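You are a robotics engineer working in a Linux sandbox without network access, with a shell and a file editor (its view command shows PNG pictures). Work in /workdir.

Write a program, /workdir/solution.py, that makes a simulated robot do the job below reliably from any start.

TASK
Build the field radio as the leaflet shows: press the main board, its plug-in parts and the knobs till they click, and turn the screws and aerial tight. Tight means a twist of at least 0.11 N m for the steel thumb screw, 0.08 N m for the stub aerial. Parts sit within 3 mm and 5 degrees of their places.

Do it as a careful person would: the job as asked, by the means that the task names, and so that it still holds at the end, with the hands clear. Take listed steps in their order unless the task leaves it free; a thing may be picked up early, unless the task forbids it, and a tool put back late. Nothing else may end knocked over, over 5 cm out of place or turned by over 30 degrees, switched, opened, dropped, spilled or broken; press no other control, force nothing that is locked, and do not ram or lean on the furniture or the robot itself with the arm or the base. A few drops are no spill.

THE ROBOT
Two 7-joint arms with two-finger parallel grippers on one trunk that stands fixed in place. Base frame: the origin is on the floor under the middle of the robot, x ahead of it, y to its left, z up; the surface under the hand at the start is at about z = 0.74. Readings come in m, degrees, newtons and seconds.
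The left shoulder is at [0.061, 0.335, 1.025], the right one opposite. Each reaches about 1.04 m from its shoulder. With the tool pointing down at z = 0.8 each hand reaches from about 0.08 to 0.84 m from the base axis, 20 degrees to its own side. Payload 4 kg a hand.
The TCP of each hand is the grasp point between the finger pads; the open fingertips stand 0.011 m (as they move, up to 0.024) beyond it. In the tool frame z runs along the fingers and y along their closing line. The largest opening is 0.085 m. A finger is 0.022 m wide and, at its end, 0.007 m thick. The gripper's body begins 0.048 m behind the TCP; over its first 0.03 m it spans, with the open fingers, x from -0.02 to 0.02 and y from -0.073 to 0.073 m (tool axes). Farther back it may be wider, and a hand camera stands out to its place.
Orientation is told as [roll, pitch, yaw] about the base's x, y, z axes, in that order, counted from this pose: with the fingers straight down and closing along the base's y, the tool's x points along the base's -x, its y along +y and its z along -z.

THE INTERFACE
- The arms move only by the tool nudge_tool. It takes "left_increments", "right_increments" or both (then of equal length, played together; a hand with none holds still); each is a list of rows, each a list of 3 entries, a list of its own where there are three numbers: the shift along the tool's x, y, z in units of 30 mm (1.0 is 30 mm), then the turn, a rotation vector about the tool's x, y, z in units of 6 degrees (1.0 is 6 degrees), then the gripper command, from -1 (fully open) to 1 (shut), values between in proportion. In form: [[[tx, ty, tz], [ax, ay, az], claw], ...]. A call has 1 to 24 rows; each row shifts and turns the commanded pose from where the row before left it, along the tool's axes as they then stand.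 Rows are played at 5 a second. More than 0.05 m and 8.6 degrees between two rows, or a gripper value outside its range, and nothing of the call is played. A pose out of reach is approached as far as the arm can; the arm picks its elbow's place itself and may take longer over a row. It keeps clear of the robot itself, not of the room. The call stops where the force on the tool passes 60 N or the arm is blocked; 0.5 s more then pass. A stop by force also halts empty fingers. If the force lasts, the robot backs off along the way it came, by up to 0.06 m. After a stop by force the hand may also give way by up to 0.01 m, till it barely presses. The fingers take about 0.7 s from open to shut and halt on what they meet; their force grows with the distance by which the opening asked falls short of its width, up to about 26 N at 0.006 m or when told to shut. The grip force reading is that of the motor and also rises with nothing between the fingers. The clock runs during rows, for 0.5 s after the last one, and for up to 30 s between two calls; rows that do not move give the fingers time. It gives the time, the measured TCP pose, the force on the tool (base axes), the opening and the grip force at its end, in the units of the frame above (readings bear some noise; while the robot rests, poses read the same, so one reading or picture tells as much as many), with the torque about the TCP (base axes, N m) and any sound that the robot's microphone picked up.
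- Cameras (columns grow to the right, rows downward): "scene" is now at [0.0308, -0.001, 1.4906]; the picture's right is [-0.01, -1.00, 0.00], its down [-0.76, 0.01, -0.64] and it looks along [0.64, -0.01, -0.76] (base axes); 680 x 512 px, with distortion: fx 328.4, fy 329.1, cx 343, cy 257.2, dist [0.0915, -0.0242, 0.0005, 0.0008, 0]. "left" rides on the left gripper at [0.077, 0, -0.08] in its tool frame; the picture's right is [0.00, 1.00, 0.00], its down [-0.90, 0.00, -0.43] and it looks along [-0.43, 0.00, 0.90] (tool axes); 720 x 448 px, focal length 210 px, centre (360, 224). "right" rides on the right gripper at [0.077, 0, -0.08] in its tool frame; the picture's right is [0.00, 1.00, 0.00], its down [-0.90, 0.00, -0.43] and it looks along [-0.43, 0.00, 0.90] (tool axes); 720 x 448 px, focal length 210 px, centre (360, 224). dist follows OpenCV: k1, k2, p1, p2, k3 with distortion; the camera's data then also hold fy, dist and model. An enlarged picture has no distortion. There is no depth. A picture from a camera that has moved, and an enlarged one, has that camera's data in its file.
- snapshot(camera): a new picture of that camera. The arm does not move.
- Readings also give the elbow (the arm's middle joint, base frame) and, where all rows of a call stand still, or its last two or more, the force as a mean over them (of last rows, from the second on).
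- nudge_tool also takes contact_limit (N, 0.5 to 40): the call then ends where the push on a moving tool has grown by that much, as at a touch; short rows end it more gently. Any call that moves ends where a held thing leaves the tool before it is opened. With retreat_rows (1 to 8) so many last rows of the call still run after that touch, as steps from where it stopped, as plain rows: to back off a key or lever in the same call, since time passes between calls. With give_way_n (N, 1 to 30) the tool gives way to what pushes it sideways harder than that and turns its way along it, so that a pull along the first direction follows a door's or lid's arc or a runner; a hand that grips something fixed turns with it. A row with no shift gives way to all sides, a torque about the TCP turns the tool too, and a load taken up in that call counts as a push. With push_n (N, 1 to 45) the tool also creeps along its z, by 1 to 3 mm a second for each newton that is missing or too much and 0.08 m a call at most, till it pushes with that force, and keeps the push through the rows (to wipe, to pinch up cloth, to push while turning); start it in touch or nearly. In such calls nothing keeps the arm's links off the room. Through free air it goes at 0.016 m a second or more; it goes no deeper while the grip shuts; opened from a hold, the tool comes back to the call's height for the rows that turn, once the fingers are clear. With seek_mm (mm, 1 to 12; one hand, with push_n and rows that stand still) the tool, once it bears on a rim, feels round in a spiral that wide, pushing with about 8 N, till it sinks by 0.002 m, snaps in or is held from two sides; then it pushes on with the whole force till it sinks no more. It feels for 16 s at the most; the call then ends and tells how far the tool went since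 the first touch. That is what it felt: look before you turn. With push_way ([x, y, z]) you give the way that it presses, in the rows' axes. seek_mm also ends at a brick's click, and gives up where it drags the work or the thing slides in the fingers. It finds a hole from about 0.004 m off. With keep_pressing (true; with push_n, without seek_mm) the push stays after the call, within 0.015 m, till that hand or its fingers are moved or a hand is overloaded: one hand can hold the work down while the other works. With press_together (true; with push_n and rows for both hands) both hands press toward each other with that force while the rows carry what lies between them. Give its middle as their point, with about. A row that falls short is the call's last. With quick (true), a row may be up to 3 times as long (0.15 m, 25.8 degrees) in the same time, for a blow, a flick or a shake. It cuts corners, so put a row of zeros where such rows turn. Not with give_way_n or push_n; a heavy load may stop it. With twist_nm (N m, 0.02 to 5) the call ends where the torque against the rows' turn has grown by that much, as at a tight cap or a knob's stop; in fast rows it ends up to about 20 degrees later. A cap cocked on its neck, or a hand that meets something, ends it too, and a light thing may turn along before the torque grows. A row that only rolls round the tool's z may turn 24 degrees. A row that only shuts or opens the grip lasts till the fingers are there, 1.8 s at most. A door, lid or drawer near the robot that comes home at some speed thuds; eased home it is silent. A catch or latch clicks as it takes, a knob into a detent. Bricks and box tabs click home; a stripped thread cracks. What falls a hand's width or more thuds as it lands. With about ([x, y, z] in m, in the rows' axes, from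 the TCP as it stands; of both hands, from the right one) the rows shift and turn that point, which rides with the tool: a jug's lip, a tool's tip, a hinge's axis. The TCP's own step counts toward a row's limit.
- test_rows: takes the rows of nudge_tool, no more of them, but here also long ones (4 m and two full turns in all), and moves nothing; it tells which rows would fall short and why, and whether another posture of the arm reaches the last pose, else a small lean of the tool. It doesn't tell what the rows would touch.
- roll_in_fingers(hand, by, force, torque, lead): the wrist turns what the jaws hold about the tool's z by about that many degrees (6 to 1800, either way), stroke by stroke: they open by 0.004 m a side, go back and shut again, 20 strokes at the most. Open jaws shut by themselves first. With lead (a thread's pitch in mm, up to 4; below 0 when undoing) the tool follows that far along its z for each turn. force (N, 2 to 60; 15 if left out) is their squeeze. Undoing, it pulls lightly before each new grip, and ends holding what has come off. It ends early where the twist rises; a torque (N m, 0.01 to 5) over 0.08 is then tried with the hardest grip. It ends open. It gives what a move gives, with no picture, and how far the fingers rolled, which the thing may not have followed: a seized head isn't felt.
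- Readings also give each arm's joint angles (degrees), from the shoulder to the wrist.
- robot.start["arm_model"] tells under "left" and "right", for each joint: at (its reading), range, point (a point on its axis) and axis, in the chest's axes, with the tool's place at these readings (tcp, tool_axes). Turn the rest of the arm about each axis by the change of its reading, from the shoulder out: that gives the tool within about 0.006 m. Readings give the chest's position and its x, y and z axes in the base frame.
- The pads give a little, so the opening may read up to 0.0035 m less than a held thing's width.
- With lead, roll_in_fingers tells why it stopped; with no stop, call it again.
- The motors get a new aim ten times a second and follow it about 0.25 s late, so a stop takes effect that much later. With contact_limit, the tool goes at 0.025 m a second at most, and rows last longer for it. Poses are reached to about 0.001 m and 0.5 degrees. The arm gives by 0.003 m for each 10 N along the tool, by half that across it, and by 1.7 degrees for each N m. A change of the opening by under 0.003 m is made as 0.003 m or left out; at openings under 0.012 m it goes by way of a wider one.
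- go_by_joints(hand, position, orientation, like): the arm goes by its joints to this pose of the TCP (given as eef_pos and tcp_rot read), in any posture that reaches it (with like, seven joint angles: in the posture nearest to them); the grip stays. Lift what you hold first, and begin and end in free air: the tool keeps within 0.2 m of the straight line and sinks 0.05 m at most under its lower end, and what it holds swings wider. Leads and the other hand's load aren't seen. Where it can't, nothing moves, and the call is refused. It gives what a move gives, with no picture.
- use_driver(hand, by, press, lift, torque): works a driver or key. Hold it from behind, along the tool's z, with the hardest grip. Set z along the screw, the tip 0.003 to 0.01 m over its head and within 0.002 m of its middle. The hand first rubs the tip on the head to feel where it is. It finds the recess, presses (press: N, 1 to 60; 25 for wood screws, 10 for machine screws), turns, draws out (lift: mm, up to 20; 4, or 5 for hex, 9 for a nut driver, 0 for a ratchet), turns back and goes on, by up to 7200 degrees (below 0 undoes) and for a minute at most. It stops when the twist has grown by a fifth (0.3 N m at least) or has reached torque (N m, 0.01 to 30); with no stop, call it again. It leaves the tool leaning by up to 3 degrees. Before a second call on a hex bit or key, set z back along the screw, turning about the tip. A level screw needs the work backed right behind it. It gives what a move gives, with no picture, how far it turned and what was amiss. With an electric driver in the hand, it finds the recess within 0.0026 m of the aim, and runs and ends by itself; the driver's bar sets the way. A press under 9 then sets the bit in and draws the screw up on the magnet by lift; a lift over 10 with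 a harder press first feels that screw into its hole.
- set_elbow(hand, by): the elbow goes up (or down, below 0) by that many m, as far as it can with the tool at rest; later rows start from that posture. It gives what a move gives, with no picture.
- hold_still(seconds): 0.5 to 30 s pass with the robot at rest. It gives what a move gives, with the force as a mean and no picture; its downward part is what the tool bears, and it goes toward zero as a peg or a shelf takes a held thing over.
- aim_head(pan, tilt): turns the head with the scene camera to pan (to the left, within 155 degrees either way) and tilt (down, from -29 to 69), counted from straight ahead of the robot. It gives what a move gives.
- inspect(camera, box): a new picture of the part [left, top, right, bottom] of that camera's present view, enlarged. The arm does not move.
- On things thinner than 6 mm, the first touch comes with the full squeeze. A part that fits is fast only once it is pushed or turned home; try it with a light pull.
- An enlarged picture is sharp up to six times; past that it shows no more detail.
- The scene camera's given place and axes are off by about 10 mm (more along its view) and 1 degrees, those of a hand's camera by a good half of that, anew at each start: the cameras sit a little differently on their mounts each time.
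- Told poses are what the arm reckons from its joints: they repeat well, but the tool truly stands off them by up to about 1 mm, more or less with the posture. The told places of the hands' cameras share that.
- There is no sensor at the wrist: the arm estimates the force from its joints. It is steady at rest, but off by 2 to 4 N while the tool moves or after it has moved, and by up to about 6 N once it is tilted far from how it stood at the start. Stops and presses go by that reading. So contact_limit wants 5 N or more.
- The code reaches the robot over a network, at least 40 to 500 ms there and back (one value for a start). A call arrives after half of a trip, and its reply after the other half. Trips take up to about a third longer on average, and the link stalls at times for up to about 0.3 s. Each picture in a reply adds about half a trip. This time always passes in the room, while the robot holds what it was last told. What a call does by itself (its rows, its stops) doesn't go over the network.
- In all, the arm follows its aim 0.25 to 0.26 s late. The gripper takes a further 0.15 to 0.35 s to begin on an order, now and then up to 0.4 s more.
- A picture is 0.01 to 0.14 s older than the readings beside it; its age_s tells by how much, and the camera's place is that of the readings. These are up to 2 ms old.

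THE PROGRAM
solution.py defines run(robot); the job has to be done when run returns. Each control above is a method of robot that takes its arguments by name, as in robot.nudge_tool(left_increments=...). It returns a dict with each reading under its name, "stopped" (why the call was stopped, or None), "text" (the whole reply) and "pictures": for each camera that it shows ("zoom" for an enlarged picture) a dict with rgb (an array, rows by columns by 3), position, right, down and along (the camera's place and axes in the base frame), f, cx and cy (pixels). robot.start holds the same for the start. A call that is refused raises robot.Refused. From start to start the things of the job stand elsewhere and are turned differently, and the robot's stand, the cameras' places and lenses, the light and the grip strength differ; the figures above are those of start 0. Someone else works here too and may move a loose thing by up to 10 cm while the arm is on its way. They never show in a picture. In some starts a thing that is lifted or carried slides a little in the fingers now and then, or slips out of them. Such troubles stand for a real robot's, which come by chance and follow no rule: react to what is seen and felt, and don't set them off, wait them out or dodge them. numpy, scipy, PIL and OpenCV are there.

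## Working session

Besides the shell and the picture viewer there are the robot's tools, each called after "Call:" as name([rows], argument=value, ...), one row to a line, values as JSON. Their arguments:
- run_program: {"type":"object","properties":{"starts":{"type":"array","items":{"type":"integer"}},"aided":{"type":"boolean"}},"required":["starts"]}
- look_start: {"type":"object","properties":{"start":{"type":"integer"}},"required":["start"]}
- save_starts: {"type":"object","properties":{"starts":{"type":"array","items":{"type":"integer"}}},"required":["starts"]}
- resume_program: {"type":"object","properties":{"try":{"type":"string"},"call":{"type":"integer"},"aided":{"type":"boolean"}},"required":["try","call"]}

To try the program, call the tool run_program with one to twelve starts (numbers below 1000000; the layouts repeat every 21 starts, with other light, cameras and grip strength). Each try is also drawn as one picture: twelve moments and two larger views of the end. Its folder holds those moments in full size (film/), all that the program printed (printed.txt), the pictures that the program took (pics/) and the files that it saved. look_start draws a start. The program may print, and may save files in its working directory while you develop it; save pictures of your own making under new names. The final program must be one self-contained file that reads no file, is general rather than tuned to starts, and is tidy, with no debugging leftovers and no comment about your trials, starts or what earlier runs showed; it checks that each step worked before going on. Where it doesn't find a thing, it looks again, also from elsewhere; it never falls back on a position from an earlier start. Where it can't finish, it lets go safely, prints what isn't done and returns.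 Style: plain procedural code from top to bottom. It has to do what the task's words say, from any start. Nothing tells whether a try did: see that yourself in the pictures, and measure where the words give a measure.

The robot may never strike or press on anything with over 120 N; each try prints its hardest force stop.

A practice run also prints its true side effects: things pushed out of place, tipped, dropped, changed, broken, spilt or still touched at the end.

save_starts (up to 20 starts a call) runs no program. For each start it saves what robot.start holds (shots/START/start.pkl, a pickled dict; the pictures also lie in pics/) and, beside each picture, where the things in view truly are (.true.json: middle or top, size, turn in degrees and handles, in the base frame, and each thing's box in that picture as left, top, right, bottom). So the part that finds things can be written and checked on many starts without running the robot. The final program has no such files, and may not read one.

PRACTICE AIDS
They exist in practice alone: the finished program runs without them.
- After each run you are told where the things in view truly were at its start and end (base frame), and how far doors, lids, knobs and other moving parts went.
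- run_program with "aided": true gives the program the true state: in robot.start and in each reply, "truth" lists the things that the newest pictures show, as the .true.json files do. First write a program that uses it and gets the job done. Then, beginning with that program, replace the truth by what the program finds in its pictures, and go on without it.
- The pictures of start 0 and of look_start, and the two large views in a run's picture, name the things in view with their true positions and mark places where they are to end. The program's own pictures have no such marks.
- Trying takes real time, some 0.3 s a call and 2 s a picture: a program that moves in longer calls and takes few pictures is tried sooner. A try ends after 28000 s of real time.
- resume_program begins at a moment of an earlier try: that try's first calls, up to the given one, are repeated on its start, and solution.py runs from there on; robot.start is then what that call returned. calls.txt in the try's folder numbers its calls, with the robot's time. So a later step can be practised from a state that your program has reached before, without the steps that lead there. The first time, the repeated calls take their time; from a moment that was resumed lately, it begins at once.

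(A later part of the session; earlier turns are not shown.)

```bash
cd /workdir && cat src/d_world.py src/e_robot.py
```

```text
# ---------------------------------------------------------------- the relief: how high things stand, per square mm

TABLE = 740
PLAN_CORNER = np.array([250, -800])
PLAN_SIZE = (850, 1750)


def cells_of(points):
    cell = (np.asarray(points)[..., :2] - PLAN_CORNER + 0.5).astype(int)
    return cell[..., 0].clip(0, PLAN_SIZE[0] - 1), cell[..., 1].clip(0, PLAN_SIZE[1] - 1)


def clearance(relief, points):
    """How far the lowest of the points stays above the relief."""
    return (points[..., 2] - relief[cells_of(points)]).min(-1)


def upright_crossing(planes, xy):
    """The heights between which plumb lines run inside a convex shape."""
    slope = np.where(np.abs(planes[:, 2]) < 1e-6, 1e-6, planes[:, 2])
    z = -(xy @ planes[:, :2].T + planes[:, 3]) / slope
    return np.where(slope < 0, z, -np.inf).max(1), np.where(slope > 0, z, np.inf).min(1)


def imprint(m, T):
    """The cells under a model, with the height of its top over each."""
    parts = []
    for s, (outer, inner, _, _) in zip(m['solids'], m['shapes']):
        corners = apply(T, s['hull'].points)[:, :2]
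        xy = grid(*(np.arange(np.floor(low), high + 1) for low, high in zip(corners.min(0), corners.max(0))))
        bottom, top = upright_crossing(outer @ inverse(T) - (0, 0, 0, 0.3), xy)
        if inner is not None:
            floor, rim = upright_crossing(inner @ inverse(T) + (0, 0, 0, 0.2), xy)
            top = np.where((floor < rim) & (rim > top - 0.7), floor - 0.6, top)
        parts.append(np.c_[xy, top][top > bottom])
    points = np.vstack(parts)
    return cells_of(points), points[:, 2].astype(np.float32) - 0.3


def new_thing(kind, T):
    thing = {'kind': kind, 'model': MODELS[kind], 'seat': None, 'fast': False, 'sure': False, 'last seen': None}
    put(thing, T)
    return thing


def put(thing, T):
    """Notes where a thing is; None while it is in a hand or lost."""
    thing['pose'] = T
    thing['imprint'] = None if T is None else imprint(thing['model'], T)


def lose(thing, point):
    """Notes that a thing is no longer where it was, but may be near a point."""
    put(thing, None)
    thing.update({'last seen': point, 'seat': None, 'fast': False, 'sure': False})


def middle_of(thing):
    return apply(thing['pose'], thing['model']['middle'])


def standing(job, *but):
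    return [thing for thing in job['things'] if thing['pose'] is not None and not any(thing is other for other in but)]


def named(job, kind):
    return [thing for thing in job['things'] if thing['kind'] == kind]


def fitted(job):
    return [thing for thing in job['things'] if thing['seat'] is not None]


def loose(job):
    return [thing for thing in job['things'] if thing['seat'] is None]


def relief_of(job, *but):
    relief = job['ground'].copy()
    for thing in standing(job, *but):
        np.maximum.at(relief, *thing['imprint'])
    return relief


def padded(relief, by):
    return cv2.dilate(relief, cv2.getStructuringElement(cv2.MORPH_ELLIPSE, (2 * by + 1,) * 2))


def update_relief(job):
    job['padded relief'] = padded(np.maximum(relief_of(job), job['ground'] + 12), 12)


# ---------------------------------------------------------------- the arms

HANDS = ('left', 'right')
DOWN = turn((0, 180, 0))
SIDE = {'left': 1, 'right': -1}
SHOULDER = {'left': np.array([60, 330, 1025]), 'right': np.array([60, -330, 1025])}
UPPER_ARM, FOREARM, WRIST = 420.8, 314.3, 309.5
REACH = 730
PARKED = {'left': np.array([400, 520, 1020]), 'right': np.array([400, -520, 1020])}
MOUNT = shift(77, 0, -80) @ turn((0, -25.48, 0)) @ spin(90)


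class Trouble(Exception):
    """A step did not work out; it may be tried again."""


def call(job, name, **arguments):
    try:
        reply = getattr(job['robot'], name)(**arguments)
    except job['robot'].Refused as refusal:
        raise Trouble(f'{name} was refused: {refusal}') from None
    trace(job, name, arguments, reply) #dev
    if 'left_eef_pos' in reply:
        take_readings(job, reply)
    return reply


def take_readings(job, reply):
    job['now'] = reply
    for hand in HANDS:
        axes = Rotation.from_euler('xyz', reply[f'{hand}_tcp_rot'], degrees=True).as_matrix()
        job['tool'][hand] = pose(1000 * np.array(reply[f'{hand}_eef_pos']), axes) @ DOWN


def tool_of(job, hand):
    return job['tool'][hand]


def joints_of(job, hand):
    return job['now'][f'{hand}_joint angles']


def opening_of(job, hand):
    return 1000 * job['now'][f'{hand}_gripper_width']


def force_of(job, hand):
    return np.array(job['now'][f'{hand}_contact_force'])


def lean_of(T):
    """How far the tool is tilted from pointing down."""
    return angle_between(T[..., :3, 2], -Z)


def arm_of(hand, T):
    """From the shoulder to the middle of the wrist."""
    return T[..., :3, 3] - WRIST * T[..., :3, 2] - SHOULDER[hand]


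def forearm_of(hand, T):
    """With the elbow up: the way the forearm points, and the way its underside faces."""
    arm = arm_of(hand, T)
    length = np.linalg.norm(arm, axis=-1, keepdims=True)
    slope = np.arccos(np.clip((length ** 2 + FOREARM ** 2 - UPPER_ARM ** 2) / (2 * length * FOREARM), -1, 1))
    ahead = unit(arm)
    up = unit(Z - ahead * ahead[..., 2:])
    return np.cos(slope) * ahead - np.sin(slope) * up, -np.sin(slope) * ahead - np.cos(slope) * up


def roll_of(hand, T):
    """About what the last joint reads at a tool pose."""
    forearm = forearm_of(hand, T)[0]
    across, along = np.sum(forearm * T[..., :3, 1], -1), np.sum(forearm * T[..., :3, 0], -1)
    return -SIDE[hand] * np.degrees(np.arctan2(across, along))


def in_reach(hand, T, spare=0.0):
    """Whether the arm gets to a pose without overstretching and without its wrist flipping over."""
    arm, (forearm, underside), pointing = arm_of(hand, T), forearm_of(hand, T), T[..., :3, 2]
    return ((np.linalg.norm(arm, axis=-1) < REACH - spare) & (arm[..., 0] > 150) & (np.abs(roll_of(hand, T)) < 152)
            & (angle_between(forearm, pointing) < 108) & (angle_between(underside, pointing) < 76))


def drawn_in(hand, T):
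    """Poses moved toward the shoulder where they are out of reach."""
    arm = arm_of(hand, T)
    excess = np.linalg.norm(arm[..., :2], axis=-1) - np.sqrt(REACH ** 2 - arm[..., 2] ** 2)
    return pose(-unit(arm * (1, 1, 0)) * excess.clip(0)[..., None]) @ T


def straight(A, B, step=48.0, angle=8.4):
    """Evenly spaced poses from A (left out) to B."""
    distance, turned = gap(A, B)
    count = max(1, int(np.ceil(max(distance / step, turned / angle))))
    s = np.arange(1, count + 1)[:, None] / count
    return pose(A[:3, 3] + s * (B[:3, 3] - A[:3, 3]), (A @ turn(s * rotvec_of(inverse(A) @ B)))[:, :3, :3])


def rows_of(job, hand, path):
    poses = np.concatenate([[tool_of(job, hand)], path])
    steps = inverse(poses[:-1]) @ poses[1:]
    return [[(move / 30).tolist(), (rotvec / 6).tolist(), job['claw'][hand]]
            for move, rotvec in zip(steps[:, :3, 3], rotvec_of(steps))]


def check_hold(job, hand):
    if job['held'][hand] and ('left the tool' in str(job['now']['stopped']) or opening_of(job, hand) < 3):
        (thing, held), job['held'][hand] = job['held'][hand], None
        lose(thing, apply(tool_of(job, hand) @ held, thing['model']['middle']))
        raise Trouble(f"the {thing['kind']} slipped out of the fingers")


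def play(job, hand, path, **options):
    rows = rows_of(job, hand, path)
    for i in range(0, len(rows), 24):
        reply = call(job, 'nudge_tool', **{f'{hand}_increments': rows[i:i + 24]}, **options)
        check_hold(job, hand)
        if reply['stopped']:
            break
    return reply


def move(job, hand, B, step=48.0, **options):
    return play(job, hand, straight(tool_of(job, hand), B, step), **options)


def stay(job, hand, rows=1, **options):
    return play(job, hand, [tool_of(job, hand)] * rows, **options)


def set_claw(job, hand, opening):
    job['claw'][hand] = float(np.clip(1 - opening / 42.5, -1, 1))


def grip(job, hand, opening):
    set_claw(job, hand, opening)
    return stay(job, hand)


def feasible(job, hand, path):
    picks = np.unique(np.linspace(0, len(path) - 1, 24).round().astype(int))
    return 'every row' in call(job, 'test_rows', **{f'{hand}_increments': rows_of(job, hand, path[picks])})['text']


def crossings(job, hand, A, B):
    """Ways from A to B that move the wrist in a line, one for each sense of turning; the likelier comes first."""
    tilts = [rotvec_of(swing(-Z, T[:3, 2])) for T in (A, B)]
    yaws = [rotvec_of(turn(-tilt) @ T @ DOWN)[2] for tilt, T in zip(tilts, (A, B))]
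    short = wrapped(yaws[1] - yaws[0])
    ways = []
    for sweep in (short, short - np.copysign(360, short)):
        s = np.linspace(0, 1, 61)[:, None]
        axes = (turn(tilts[0] + s * (tilts[1] - tilts[0])) @ spin(yaws[0] + s[:, 0] * sweep) @ DOWN)[:, :3, :3]
        wrists = [apply(T, -WRIST * Z) for T in (A, B)]
        position = wrists[0] + s * (wrists[1] - wrists[0]) + WRIST * axes[:, :, 2]
        position[:, 2] = A[2, 3] + s[:, 0] * (B[2, 3] - A[2, 3])
        way = pose(position, axes)
        rolls = np.unwrap(roll_of(hand, way), period=360)
        ways.append((abs(rolls[-1] - rolls[0] + joints_of(job, hand)[6]), way))
    return [way for _, way in sorted(ways, key=lambda item: item[0])]


def headroom(job, hand, tools):
    """How far the hand and its load stay above everything at these poses."""
    points = np.vstack([p[::3] for p in gripper_points(round(max(opening_of(job, hand), 42.5 * (1 - job['claw'][hand]))))])
    if job['held'][hand]:
        thing, held = job['held'][hand]
        points = np.vstack([points, apply(held, thing['model']['edges'][::5, 0])])
    return clearance(job['padded relief'], apply(tools, points))


def lifted_clear(job, hand, way):
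    """A way raised so that the hand and its load pass over everything."""
    heights = way[:, 2, 3] + np.maximum(0, 15 - headroom(job, hand, way))
    heights = np.minimum(np.maximum.accumulate(heights), np.maximum.accumulate(heights[::-1])[::-1])
    raised = way.copy()
    raised[:, 2, 3] = heights
    return np.concatenate([straight(way[0], raised[0], 4), raised[1:], straight(raised[-1], way[-1], 4)])


def paced(A, path):
    """As few poses of a path as the limits of a row allow."""
    poses = np.concatenate([[A], path])
    distance, angle = gap(poses[:-1], poses[1:])
    bends = angle_between(*(np.diff(poses[i:len(poses) - 1 + i, :3, 3], axis=0) + 1e-6 for i in (0, 1)))
    corners = np.r_[(bends > 35) & (np.minimum(distance[:-1], distance[1:]) > 1), True]
    kept, last = [], A
    for i, T in enumerate(path):
        if corners[i] or np.any(np.greater(gap(last, path[i + 1]), (48, 8.4))):
            kept.extend(straight(last, T))
            last = T
    return np.array(kept)


def travel(job, hand, B):
    """Takes the tool to a pose, over whatever lies between."""
    B = drawn_in(hand, B)
    for _ in range(3):
        A = tool_of(job, hand)
        for way in crossings(job, hand, A, B) * (joints_of(job, hand)[5] > 0):
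            path = paced(A, drawn_in(hand, lifted_clear(job, hand, way)))
            if len(path) < 4 or feasible(job, hand, path):
                play(job, hand, path)
                break
        else:
            change_posture(job, hand, B)
        if np.all(np.less(gap(tool_of(job, hand), B), (15, 3))):
            return raise_elbow(job, hand)
    job['beyond'][hand].append(B)
    raise Trouble(f'the {hand} arm did not get where it should')


def raise_elbow(job, hand):
    T = tool_of(job, hand)
    sag = (apply(T, -WRIST * Z) - FOREARM * forearm_of(hand, T)[0])[2] - 1000 * job['now'][f'{hand}_elbow'][2]
    if sag > 30:
        call(job, 'set_elbow', hand=hand, by=float(sag - 10) / 1000)
        check_hold(job, hand)


def change_posture(job, hand, B):
    """Goes by the joints, well above the bench, where rows alone cannot."""
    A, above = drawn_in(hand, np.array([shift(z=max(0, 960 - T[2, 3])) @ T for T in (tool_of(job, hand), B)]))
    move(job, hand, A)
    call(job, 'go_by_joints', hand=hand, position=(above[:3, 3] / 1000).tolist(),
         orientation=Rotation.from_matrix((above @ DOWN)[:3, :3]).as_euler('xyz', degrees=True).tolist(),
         like=[*job['robot'].start[f'{hand}_joint angles'][:6], float(roll_of(hand, above))])
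    check_hold(job, hand)


def park(job, hand):
    if np.linalg.norm(tool_of(job, hand)[:3, 3] - PARKED[hand]) > 30:
        poses = pose(PARKED[hand]) @ spin(np.arange(0, 360, 10)) @ DOWN
        travel(job, hand, poses[np.abs(roll_of(hand, poses) - np.clip(joints_of(job, hand)[6], -90, 90)).argmin()])


def take_turn(job, hand):
    """Gets the other arm out of the way."""
    park(job, HANDS[1 - HANDS.index(hand)])


# ---------------------------------------------------------------- the hand cameras

def camera_pose(picture):
    u, _, vt = np.linalg.svd(np.stack([picture['right'], picture['down'], picture['along']], 1))
    return pose(1000 * np.array(picture['position']), u @ vt)


def wide_view(job, hand, T):
    """The geometry of the hand camera's whole picture with the tool at T."""
    lens = job['lens'][hand]
    return {'pose': T @ MOUNT @ lens['error'], 'f': lens['f'], 'centre': lens['centre']}


def view_of(job, hand, shot, point):
    """A picture of what lies round a point, made ready for searching and fitting.

    The camera's told place gives the tool's pose more steadily than a move's reply does, but for a constant offset.
    """
    lens, tool = job['lens'][hand], camera_pose(shot) @ inverse(MOUNT)
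    lens['offsets'].append(tool[:3, 3] - tool_of(job, hand)[:3, 3])
    job['tool'][hand] = tool = pose(-np.median(lens['offsets'], axis=0)) @ tool
    view = {'hand': hand, 'tool': tool, 'pose': tool @ MOUNT @ lens['error'], 'f': shot['f'], 'cast': lens['cast'],
            'centre': np.array([shot['cx'], shot['cy']]) - 0.5, 'rgb': shot['rgb'], 'opening': opening_of(job, hand),
            'image': cv2.GaussianBlur(shot['rgb'].astype(np.float32), (0, 0), 0.8), 'load': job['held'][hand]}
    view['scale'] = scale_at(view, point)
    view['around'] = surroundings(view['rgb'], view['scale'])
    mask_fingers(view)
    return view


def mask_fingers(view):
    view['mask'] = np.zeros(view['rgb'].shape[:2], np.uint8)
    blank(view, pad_solids(view['opening']) + finger_solids(view['opening']), view['tool'], view['f'] / 120)


def picture(job, hand, points):
    """A view enlarged as far as it can be with all these points in it."""
    size = job['lens'][hand]['size']
    uv = project(wide_view(job, hand, tool_of(job, hand)), points)
    half = size / 2 * np.clip((np.ptp(uv, axis=0) / size).max(), 1 / 6, 1)
    middle = np.clip((uv.min(0) + uv.max(0)) / 2, half, size - half)
    corners = [int(c) for c in np.r_[middle - half, middle + half].round()]
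    return view_of(job, hand, call(job, 'inspect', camera=hand, box=corners)['pictures']['zoom'], points.mean(0))


TILTS = [np.zeros(3)] + [tilt * apply(spin(way), X) for tilt in (15, 30, 45, 60) for way in range(0, 360, 45)]
ATTITUDES = np.array([turn(tilt) @ spin(yaw) @ DOWN for tilt in TILTS for yaw in range(0, 360, 30)])


def look_pose(job, hand, eye, points, roll):
    """The handiest tool pose that puts the camera at the eye and shows the points ahead of the fingers, and its cost."""
    T = pose(eye - apply(ATTITUDES, MOUNT[:3, 3])) @ ATTITUDES
    seen = apply(inverse(T @ MOUNT), points)
    across, down = np.moveaxis(seen[..., :2] / np.maximum(seen[..., 2:], 1), -1, 0)
    shown = (np.abs(across).max(1) < 1.3) & (down.min(1) > -1.0) & (down.max(1) < 0.45)
    cost = np.abs(roll_of(hand, T) - roll) / 60 + lean_of(T) / 40 + 2 * np.hypot(across.mean(1), down.mean(1))
    hand_points = np.vstack([p[::3] for p in gripper_points(85)])
    for i in sorted(np.flatnonzero(shown & in_reach(hand, T, 3)), key=cost.__getitem__):
        if clearance(job['padded relief'], apply(T[i], hand_points)) > 15:
            return T[i], cost[i]
    return None, np.inf


def look(job, hand, eyes, points, roll=None):
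    """A view of the points from the best of the (eye, cost) pairs, or None where the hand gets to none."""
    roll = joints_of(job, hand)[6] if roll is None else roll
    options = [(*look_pose(job, hand, eye, points, roll), extra) for eye, extra in eyes]
    T = min(options, key=lambda option: option[1] + option[2])[0]
    if T is None:
        return None
    take_turn(job, hand)
    set_claw(job, hand, 85)
    travel(job, hand, T)
    return picture(job, hand, points)


def new_job(robot):
    job = {'robot': robot, 'tool': {}, 'claw': dict.fromkeys(HANDS, -1.0), 'held': dict.fromkeys(HANDS), 'lens': {},
           'beyond': {hand: [] for hand in HANDS}, 'things': [], 'mistaken': [], 'searches': 0,
           'ground': np.full(PLAN_SIZE, TABLE + 140, np.float32)}
    take_readings(job, robot.start)
    update_relief(job)
    for hand in HANDS:
        first = robot.start['pictures'][hand]
        job['lens'][hand] = {'error': pose(), 'offsets': [], 'f': first['f'], 'centre': np.array([first['cx'], first['cy']]),
                             'size': np.array(first['rgb'].shape[1::-1]), 'cast': mat_tint(first['rgb'])}
    return job
```

```bash
cd /workdir && cat src/f_scene.py
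```

```text
# ---------------------------------------------------------------- finding the things

HOLDERS = [f'{kind} holder' for kind in ('tuner', 'processor', 'display', 'crystal', 'buzzer')]
COUNTS = {'screw': 4, 'knob': 3}
UPRIGHT = ['case', 'lid', 'board', 'bar'] + HOLDERS

# Things are sought group by group, the most striking first; each shows itself by these materials, over this width.
GROUPS = [{'lid': (['olive'], 150)}, {'board': (['green'], 90)}, {'bar': (['black'], 120)},
          {'battery': (['orange', 'corners'], 45), 'display': (['screen', 'purple'], 35), 'processor': (['blue'], 35), 'tuner': (['red'], 30)},
          dict.fromkeys(HOLDERS, (['black', 'corners'], 22)), dict.fromkeys(['knob', 'buzzer', 'aerial'], (['black', 'corners'], 22)),
          {'shield': (['metal', 'corners'], 40), 'screw': (['metal', 'corners'], 22), 'crystal': (['metal', 'corners'], 22)}]
SIGNS = {'case': (['olive'], 150), **{kind: signs for group in GROUPS for kind, signs in group.items()}}

# What each thing scores in clear view.
CLEAR = {'case': 700, 'lid': 600, 'board': 330, 'bar': 350, 'battery': 200, 'display': 190, 'processor': 190, 'tuner': 130, 'knob': 130,
         'buzzer': 95, 'aerial': 150, 'shield': 180, 'screw': 125, 'crystal': 75, **dict.fromkeys(HOLDERS, 180)}


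def halved(plan):
    return plan[::2, ::2]


def doubled(plan):
    return cv2.resize(plan, PLAN_SIZE[::-1], interpolation=cv2.INTER_NEAREST)


def find_mat(views):
    """Roughly where the mat lies, or None."""
    blue = np.uint8(plan_view(views, 'mat', TABLE + 12) > 0.3)
    blue = cv2.morphologyEx(cv2.morphologyEx(blue, cv2.MORPH_OPEN, np.ones((3, 3))), cv2.MORPH_CLOSE, np.ones((25, 25)))
    outlines = cv2.findContours(blue, cv2.RETR_EXTERNAL, cv2.CHAIN_APPROX_SIMPLE)[0]
    if not outlines:
        return None
    corners = PLAN_CORNER + 2 * cv2.boxPoints(cv2.minAreaRect(max(outlines, key=cv2.contourArea)))[:, ::-1]
    short, long = sorted(np.diff(corners[:3], axis=0), key=np.linalg.norm)
    if np.abs(np.linalg.norm([long, short], axis=1) - MODELS['mat']['size'][:2]).max() > 50:
        return None
    return shift(*corners.mean(0), TABLE + 12) @ spin(np.degrees(np.arctan2(long[1], long[0])) % 180 - 180)


def lay_ground(job, views, mat):
    """The table with the mat on it; wherever else the table isn't seen behind the mat's front edge, something tall is assumed."""
    ground = np.full(PLAN_SIZE, mat[2, 3] - 12, np.float32)
    cells, heights = imprint(MODELS['mat'], mat)
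    ground[cells] = heights
    wood = cv2.morphologyEx(np.uint8(cv2.blur(plan_view(views, 'wood', TABLE), (3, 3)) > 0.02), cv2.MORPH_OPEN, np.ones((4, 4)))
    table = cv2.morphologyEx(wood | halved(padded(ground, 12) > mat[2, 3] - 6), cv2.MORPH_CLOSE, np.ones((3, 31)))
    table |= cv2.erode(cv2.dilate(table, np.ones((33, 33))), np.ones((65, 65)))
    job['bench'] = doubled(table) > 0
    job['bare mat'] = doubled(cv2.medianBlur(np.uint8(plan_view(views, 'mat', mat[2, 3]) > 0.2), 5)) > 0
    ground[~job['bench'] & (np.arange(PLAN_SIZE[0])[:, None] > cells[0].min() + 50)] += 300
    job['ground'], job['mat'] = ground, mat
    update_relief(job)


def spots_for(job, views, kind, count, on_radio=False):
    """Places on the bench, or on the radio, that look as if this kind of thing might lie there."""
    materials, width = SIGNS[kind]
    level = job['mat'][2, 3] + (20 if kind in ('case', 'lid', 'board') else 8)
    area = job['bench'] & (padded(relief_of(job) - job['ground'], 1) < 1)
    if on_radio:
        radio = relief_of(job, *loose(job))
        area = padded(radio - job['ground'], 15) > 1
        level = np.median(radio[area]) + 8
    plan = np.mean([plan_view(views, name, level, 0) for name in materials], 0) * halved(area)
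    return [np.r_[PLAN_CORNER + 2 * cell, level] for cell in peaks(plan, width / 2, count, 0.08)]


def fit_at(job, views, kind, spot):
    """The way a thing of this kind would best lie near a spot, with its score."""
    m, seen = MODELS[kind], views_of(views, spot, 4 if kind in ('lid', 'board', 'bar') else 2)
    if len(seen) < min(2, len(views)):
        return None, -np.inf
    poses = attitudes(m, kind in UPRIGHT)
    floors = relief_of(job, *loose(job))[cells_of(spot + grid(span(20, 5), span(20, 5), [0]))]
    floors = np.r_[floors[floors < TABLE + 100], [TABLE] * bool(floors.max() >= TABLE + 100)]
    if m['size'][0] > 100:
        poses = shift(*spot[:2], min(floors.max(), job['mat'][2, 3]) + 10 * (kind in ('lid', 'board'))) @ poses
        return home_in(seen, m, best_of(seen, m, poses, grid(span(40, 5), span(40, 5), [0]), 4, 1, 0)[0], 14)
    around = span(max(9, 0.36 * m['size'].max()), 3)
    levels = 6 * np.unique(np.round(np.r_[floors - floors.min(), 6] / 6))
    if kind in UPRIGHT:
        rough = best_of(seen, m, shift(*spot[:2], job['mat'][2, 3]) @ poses, grid(around, around, [0]), 1.5, 8, 2.5)
        return polish(seen, m, rough, (3, 3, 1, 1, 1, 8))
    rough = best_of(seen, m, shift(*spot[:2], floors.min()) @ poses, grid(around, around, levels), 1.5, 8, 2.5)
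    poses = (rough[:, None] @ about(turn(grid(*[span(9, 9)] * 3)), m['middle'])).reshape(-1, 4, 4)
    return polish(seen, m, best_of(seen, m, poses, grid(*[span(3, 1.5)] * 3), 0.8, 5, 1.5), (3, 3, 3, 10, 10, 10))


def unlikely(job, kind, T):
    """Whether a thing at this pose would share its room with another one, or was looked for there in vain."""
    m = MODELS[kind]
    points, middle = apply(T, m['faces'][:, 0]), apply(T, m['middle'])
    for thing in standing(job):
        other, local = thing['model'], apply(inverse(thing['pose']), points)
        if np.linalg.norm(middle_of(thing) - middle) < np.linalg.norm(other['size'] + m['size']) / 2:
            large = other['size'].max() > 100
            if np.mean(inside(other, local, 0.3) if large else depth_in(planes_of(ConvexHull(other['corners'])), local) > -0.5) > 0.2:
                return True
    return any(kind == other and np.linalg.norm(middle - place) < 10 for other, place in job['mistaken'])


def lost(job, kind):
    held = [load[0] for load in job['held'].values() if load]
    return [thing for thing in named(job, kind) if thing['pose'] is None and not any(thing is other for other in held)]


def missing(job, kind):
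    return COUNTS.get(kind, 1) - len(named(job, kind)) + len(lost(job, kind))


def note(job, kind, T):
    if not lost(job, kind):
        job['things'].append(new_thing(kind, None))
    thing = lost(job, kind)[0]
    put(thing, T)
    return thing


def locate(job, views, on_radio=False):
    """Finds in the views those things whose places aren't known."""
    for view in views:
        mask_fingers(view)
        for thing in standing(job, *fitted(job) * on_radio):
            blank(view, thing['model']['solids'], thing['pose'])
    fits = {}
    for least, spare in ((0.6, 4), (0.3, 8)):
        for group in GROUPS:
            kinds = [kind for kind in group if missing(job, kind) and not (on_radio and kind not in SEATS)]
            found = []
            for kind in kinds:
                alike = sum(missing(job, other) for other in kinds if SIGNS[other] == SIGNS[kind])
                for spot in spots_for(job, views, kind, alike + alike // 2 + spare * (1 + on_radio), on_radio):
                    if (kind, *spot) not in fits:
                        fits[kind, *spot] = fit_at(job, views, kind, spot)
                    found.append((*fits[kind, *spot], kind))
            for T, score, kind in sorted(found, key=lambda item: -item[1] / CLEAR[item[2]]):
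                if score > least * CLEAR[kind] and missing(job, kind) and not unlikely(job, kind, T):
                    note(job, kind, T)
                    log('located', kind, round(score), apply(T, MODELS[kind]['middle']).round(), round(float(angle_between(T[:3, 2], Z)))) #dev
                    for view in views:
                        blank(view, MODELS[kind]['solids'], T)
            job['dbg'] = job.get('dbg', []) + found #dev
    update_relief(job)


# ---------------------------------------------------------------- calibrating the hand cameras on the case

MOUNT_SPREAD = np.array([4, 4, 7, 0.5, 0.5, 0.5])
ARM_SPREAD = np.array([0.3, 0.3, 0.3, 0.05, 0.05, 0.05])
CASE_POINTS = box(200, 100, 3, 36)
PAD_POINTS = box(22, 85, -20, 8)


def remounted(view, error):
    return {**view, 'pose': view['tool'] @ MOUNT @ error}


def sighting(view, T, points):
    """Where a view shows these points of a fitted model, and how finely."""
    return project(view, apply(T, points)), scale_at(view, T[:3, 3])


def mount_from(views, sightings, case, fingers=None):
    """The camera's mounting error and the case's pose that agree best with the sightings of the case and the pads."""
    def misfit(x):
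        error, T, slips = step_of(x[:6]), case @ step_of(x[6:12]), x[12:].reshape(-1, 6)
        parts = [x[:6] / MOUNT_SPREAD, [(T[2, 3] - TABLE - 12) / 3], T[:2, 2] / 0.002, np.ravel(slips / ARM_SPREAD)]
        for view, slip, (uv, scale) in zip(views, slips, sightings):
            truly = remounted({**view, 'tool': view['tool'] @ step_of(slip)}, error)
            parts.append(np.ravel(project(truly, apply(T, CASE_POINTS)) - uv) / scale / 0.25)
        if fingers:
            view, (uv, scale) = fingers
            parts.append(np.ravel(project(remounted(view, error), apply(view['tool'], PAD_POINTS)) - uv) / scale / 0.2)
        return np.concatenate(parts)

    x = least_squares(misfit, np.zeros(12 + 6 * len(views)), loss='soft_l1').x
    return step_of(x[:6]), case @ step_of(x[6:12])


def fit_pads(view):
    view = {**view, 'mask': np.zeros_like(view['mask'])}
    pads, tool = model(pad_solids(view['opening'])), view['tool']
    ray = unit(tool[:3, 3] - view['pose'][:3, 3])
    poses = (pose(np.outer(span(4.5, 0.75), ray))[:, None] @ tool @ spin(span(1.5, 0.5))).reshape(-1, 4, 4)
    rough = best_of([view], pads, poses, grid(span(4, 0.5), span(4, 0.5), [0]) @ view['pose'][:3, :3].T, 0.4, 5, 0.8)
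    return view, sighting(view, best_fit([view], pads, [tool, *rough], (1, 1, 1, 0.5, 0.5, 0.5), (0.6, 0.4, 0.4)), PAD_POINTS)


def calibrate(views, fingers, case):
    """The mounting error of a hand's camera and the pose of the case, from views of the case and one of the open pads."""
    m, spread = MODELS['case'], (2, 2, 3, 1, 1, 1)
    fits = [settle([view], m, home_in([view], m, case, 28)[0], spread) for view in views]
    sightings = [sighting(view, T, CASE_POINTS) for view, T in zip(views, fits)]
    error, case = mount_from(views, sightings, case)
    for _ in range(2):
        pads = fit_pads(remounted(fingers, error))
        moved = [remounted(view, error) for view in views]
        fits = [best_fit([new], m, [case, new['pose'] @ inverse(old['pose']) @ T], spread) for old, new, T in zip(views, moved, fits)]
        views = moved
        error, case = mount_from(views, [sighting(view, T, CASE_POINTS) for view, T in zip(views, fits)], case, pads)
    log('calibrated', [round(support([remounted(view, error)], m, case, 0.4), 2) for view in views], [round(support([view], m, T, 0.4), 2) for view, T in zip(views, fits)]) #dev
    return error, case


# ---------------------------------------------------------------- the survey

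def wide_picture(job, hand, shot=None):
    shot = shot or call(job, 'snapshot', camera=hand)['pictures'][hand]
    return view_of(job, hand, shot, np.r_[camera_pose(shot)[:2, 3], TABLE])


def aim(job, hand, eye, tilt, yaw=180):
    """Puts the camera at the eye, with the fingers turned by a yaw and pointing ahead by some tilt."""
    axes = turn((0, -tilt, 0)) @ spin(yaw) @ DOWN
    take_turn(job, hand)
    set_claw(job, hand, 85)
    travel(job, hand, pose(eye - apply(axes, MOUNT[:3, 3])) @ axes)


def find_case(job):
    """Maps the bench and finds the case on it, roughly."""
    views = [wide_picture(job, hand, job['now']['pictures'][hand]) for hand in HANDS]
    for side in (100, 300, 0, None):
        mat = find_mat(views)
        if mat is not None:
            lay_ground(job, views, mat)
            fits = [fit_at(job, [view], 'case', spot) for view in views for spot in spots_for(job, [view], 'case', 3)]
            T, score = max(fits, key=lambda fit: fit[1], default=(None, 0))
            keep('find_case', views, fits=fits) #dev
            if score > 0.4 * CLEAR['case']:
                return views, T
        if side is None:
            raise Trouble('the case is not to be seen')
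        views = []
        for hand in HANDS:
            aim(job, hand, (520, SIDE[hand] * side, 1150), 35)
            views.append(wide_picture(job, hand))


def calibrate_on(job, hand, case):
    """Learns how a hand's camera is mounted by viewing the case from three sides; gives the case's pose."""
    middle, points = case[:3, 3], apply(case, box(230, 130, 0, 40))
    eyes = [(middle + apply(spin(way), (away, 0, 215)), away / 100) for way in range(0, 360, 45) for away in (90, 160, 240)]
    before = look(job, hand, eyes, points, 100)
    aim(job, hand, middle + (-90, 50 * SIDE[hand], 260), 20)
    front, fingers = picture(job, hand, points), picture(job, hand, apply(tool_of(job, hand), box(30, 110, -35, 20)))
    views = [view for view in (front, before, look(job, hand, eyes, points, -100)) if view]
    case = max((home_in([front], MODELS['case'], case @ spin(way), 28) for way in (0, 180)), key=lambda fit: fit[1])[0]
    job['lens'][hand]['error'], case = calibrate(views, fingers, case)
    keep('calibrate', views + [fingers], case=case, error=job['lens'][hand]['error']) #dev
    return case


def strips(job, hand, middle=0.0, width=1000.0):
    """Close views, from two sides, of that part of a band across the bench which lies on the hand's side."""
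    x, y, z = job['mat'][:3, 3]
    views = []
    for ahead, tilt, stagger, order in ((-150, 0, 0.5, 1), (65, 15, 0, -1)):
        lanes = y + 185 * (np.arange(-3, 4) + (stagger + 0.3 * job['searches']) % 1)
        lanes = lanes[(np.abs(lanes - y - middle) < width / 2) & ((lanes > 0) == (hand == 'left'))]
        for lane in sorted(lanes, key=lambda lane: order * abs(lane)):
            aim(job, hand, (x + ahead, lane + 40 * SIDE[hand], z + 285), tilt, -90 * SIDE[hand])
            views += [picture(job, hand, (x, lane, z) + box(250, 205, 0, 0, half)) for half in (-105, 115)]
    return views


def survey(job):
    wide, rough = find_case(job)
    case = note(job, 'case', rough)
    job['ground'] = np.maximum(job['ground'], TABLE + 90)
    update_relief(job)
    views = []
    for hand in HANDS:
        put(case, calibrate_on(job, hand, case['pose']))
        wide = [remounted(view, job['lens'][view['hand']]['error']) for view in wide] + [wide_picture(job, hand)]
        views += strips(job, hand)
    level = case['pose'][2, 3]
    mat = home_in(wide[-2:], MODELS['mat'], pose((*job['mat'][:2, 3], level), job['mat'][:3, :3]), 14)[0]
    lay_ground(job, wide + views, shift(*mat[:2, 3], level) @ spin(rotvec_of(mat)[2]))
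    case['seat'], job['radio'] = pose(), case['model']
    locate(job, views)
    keep('survey', wide + views, mat=job['mat'], case=case['pose']) #dev


def search(job, kind):
    """Looks for a missing thing: round where it was last seen, then all over the bench."""
    last = [thing['last seen'] for thing in lost(job, kind) if thing['last seen'] is not None]
    case = named(job, 'case')[0]['pose'][:3, 3]
    for point in last[:1] + [None]:
        job['searches'] += 1
        band = (0, 1150) if point is None else (point[1] - job['mat'][1, 3], 400)
        views = [view for hand in HANDS for view in strips(job, hand, *band)]
        keep('search', views, kind=kind, state=state_of(job)) #dev
        count = missing(job, kind)
        locate(job, views)
        if missing(job, kind) == count and (point is None or abs(point[1] - case[1]) < 200):
            locate(job, views, on_radio=True)
        if missing(job, kind) < count:
            return
    raise Trouble(f'the {kind} is not to be seen')
```

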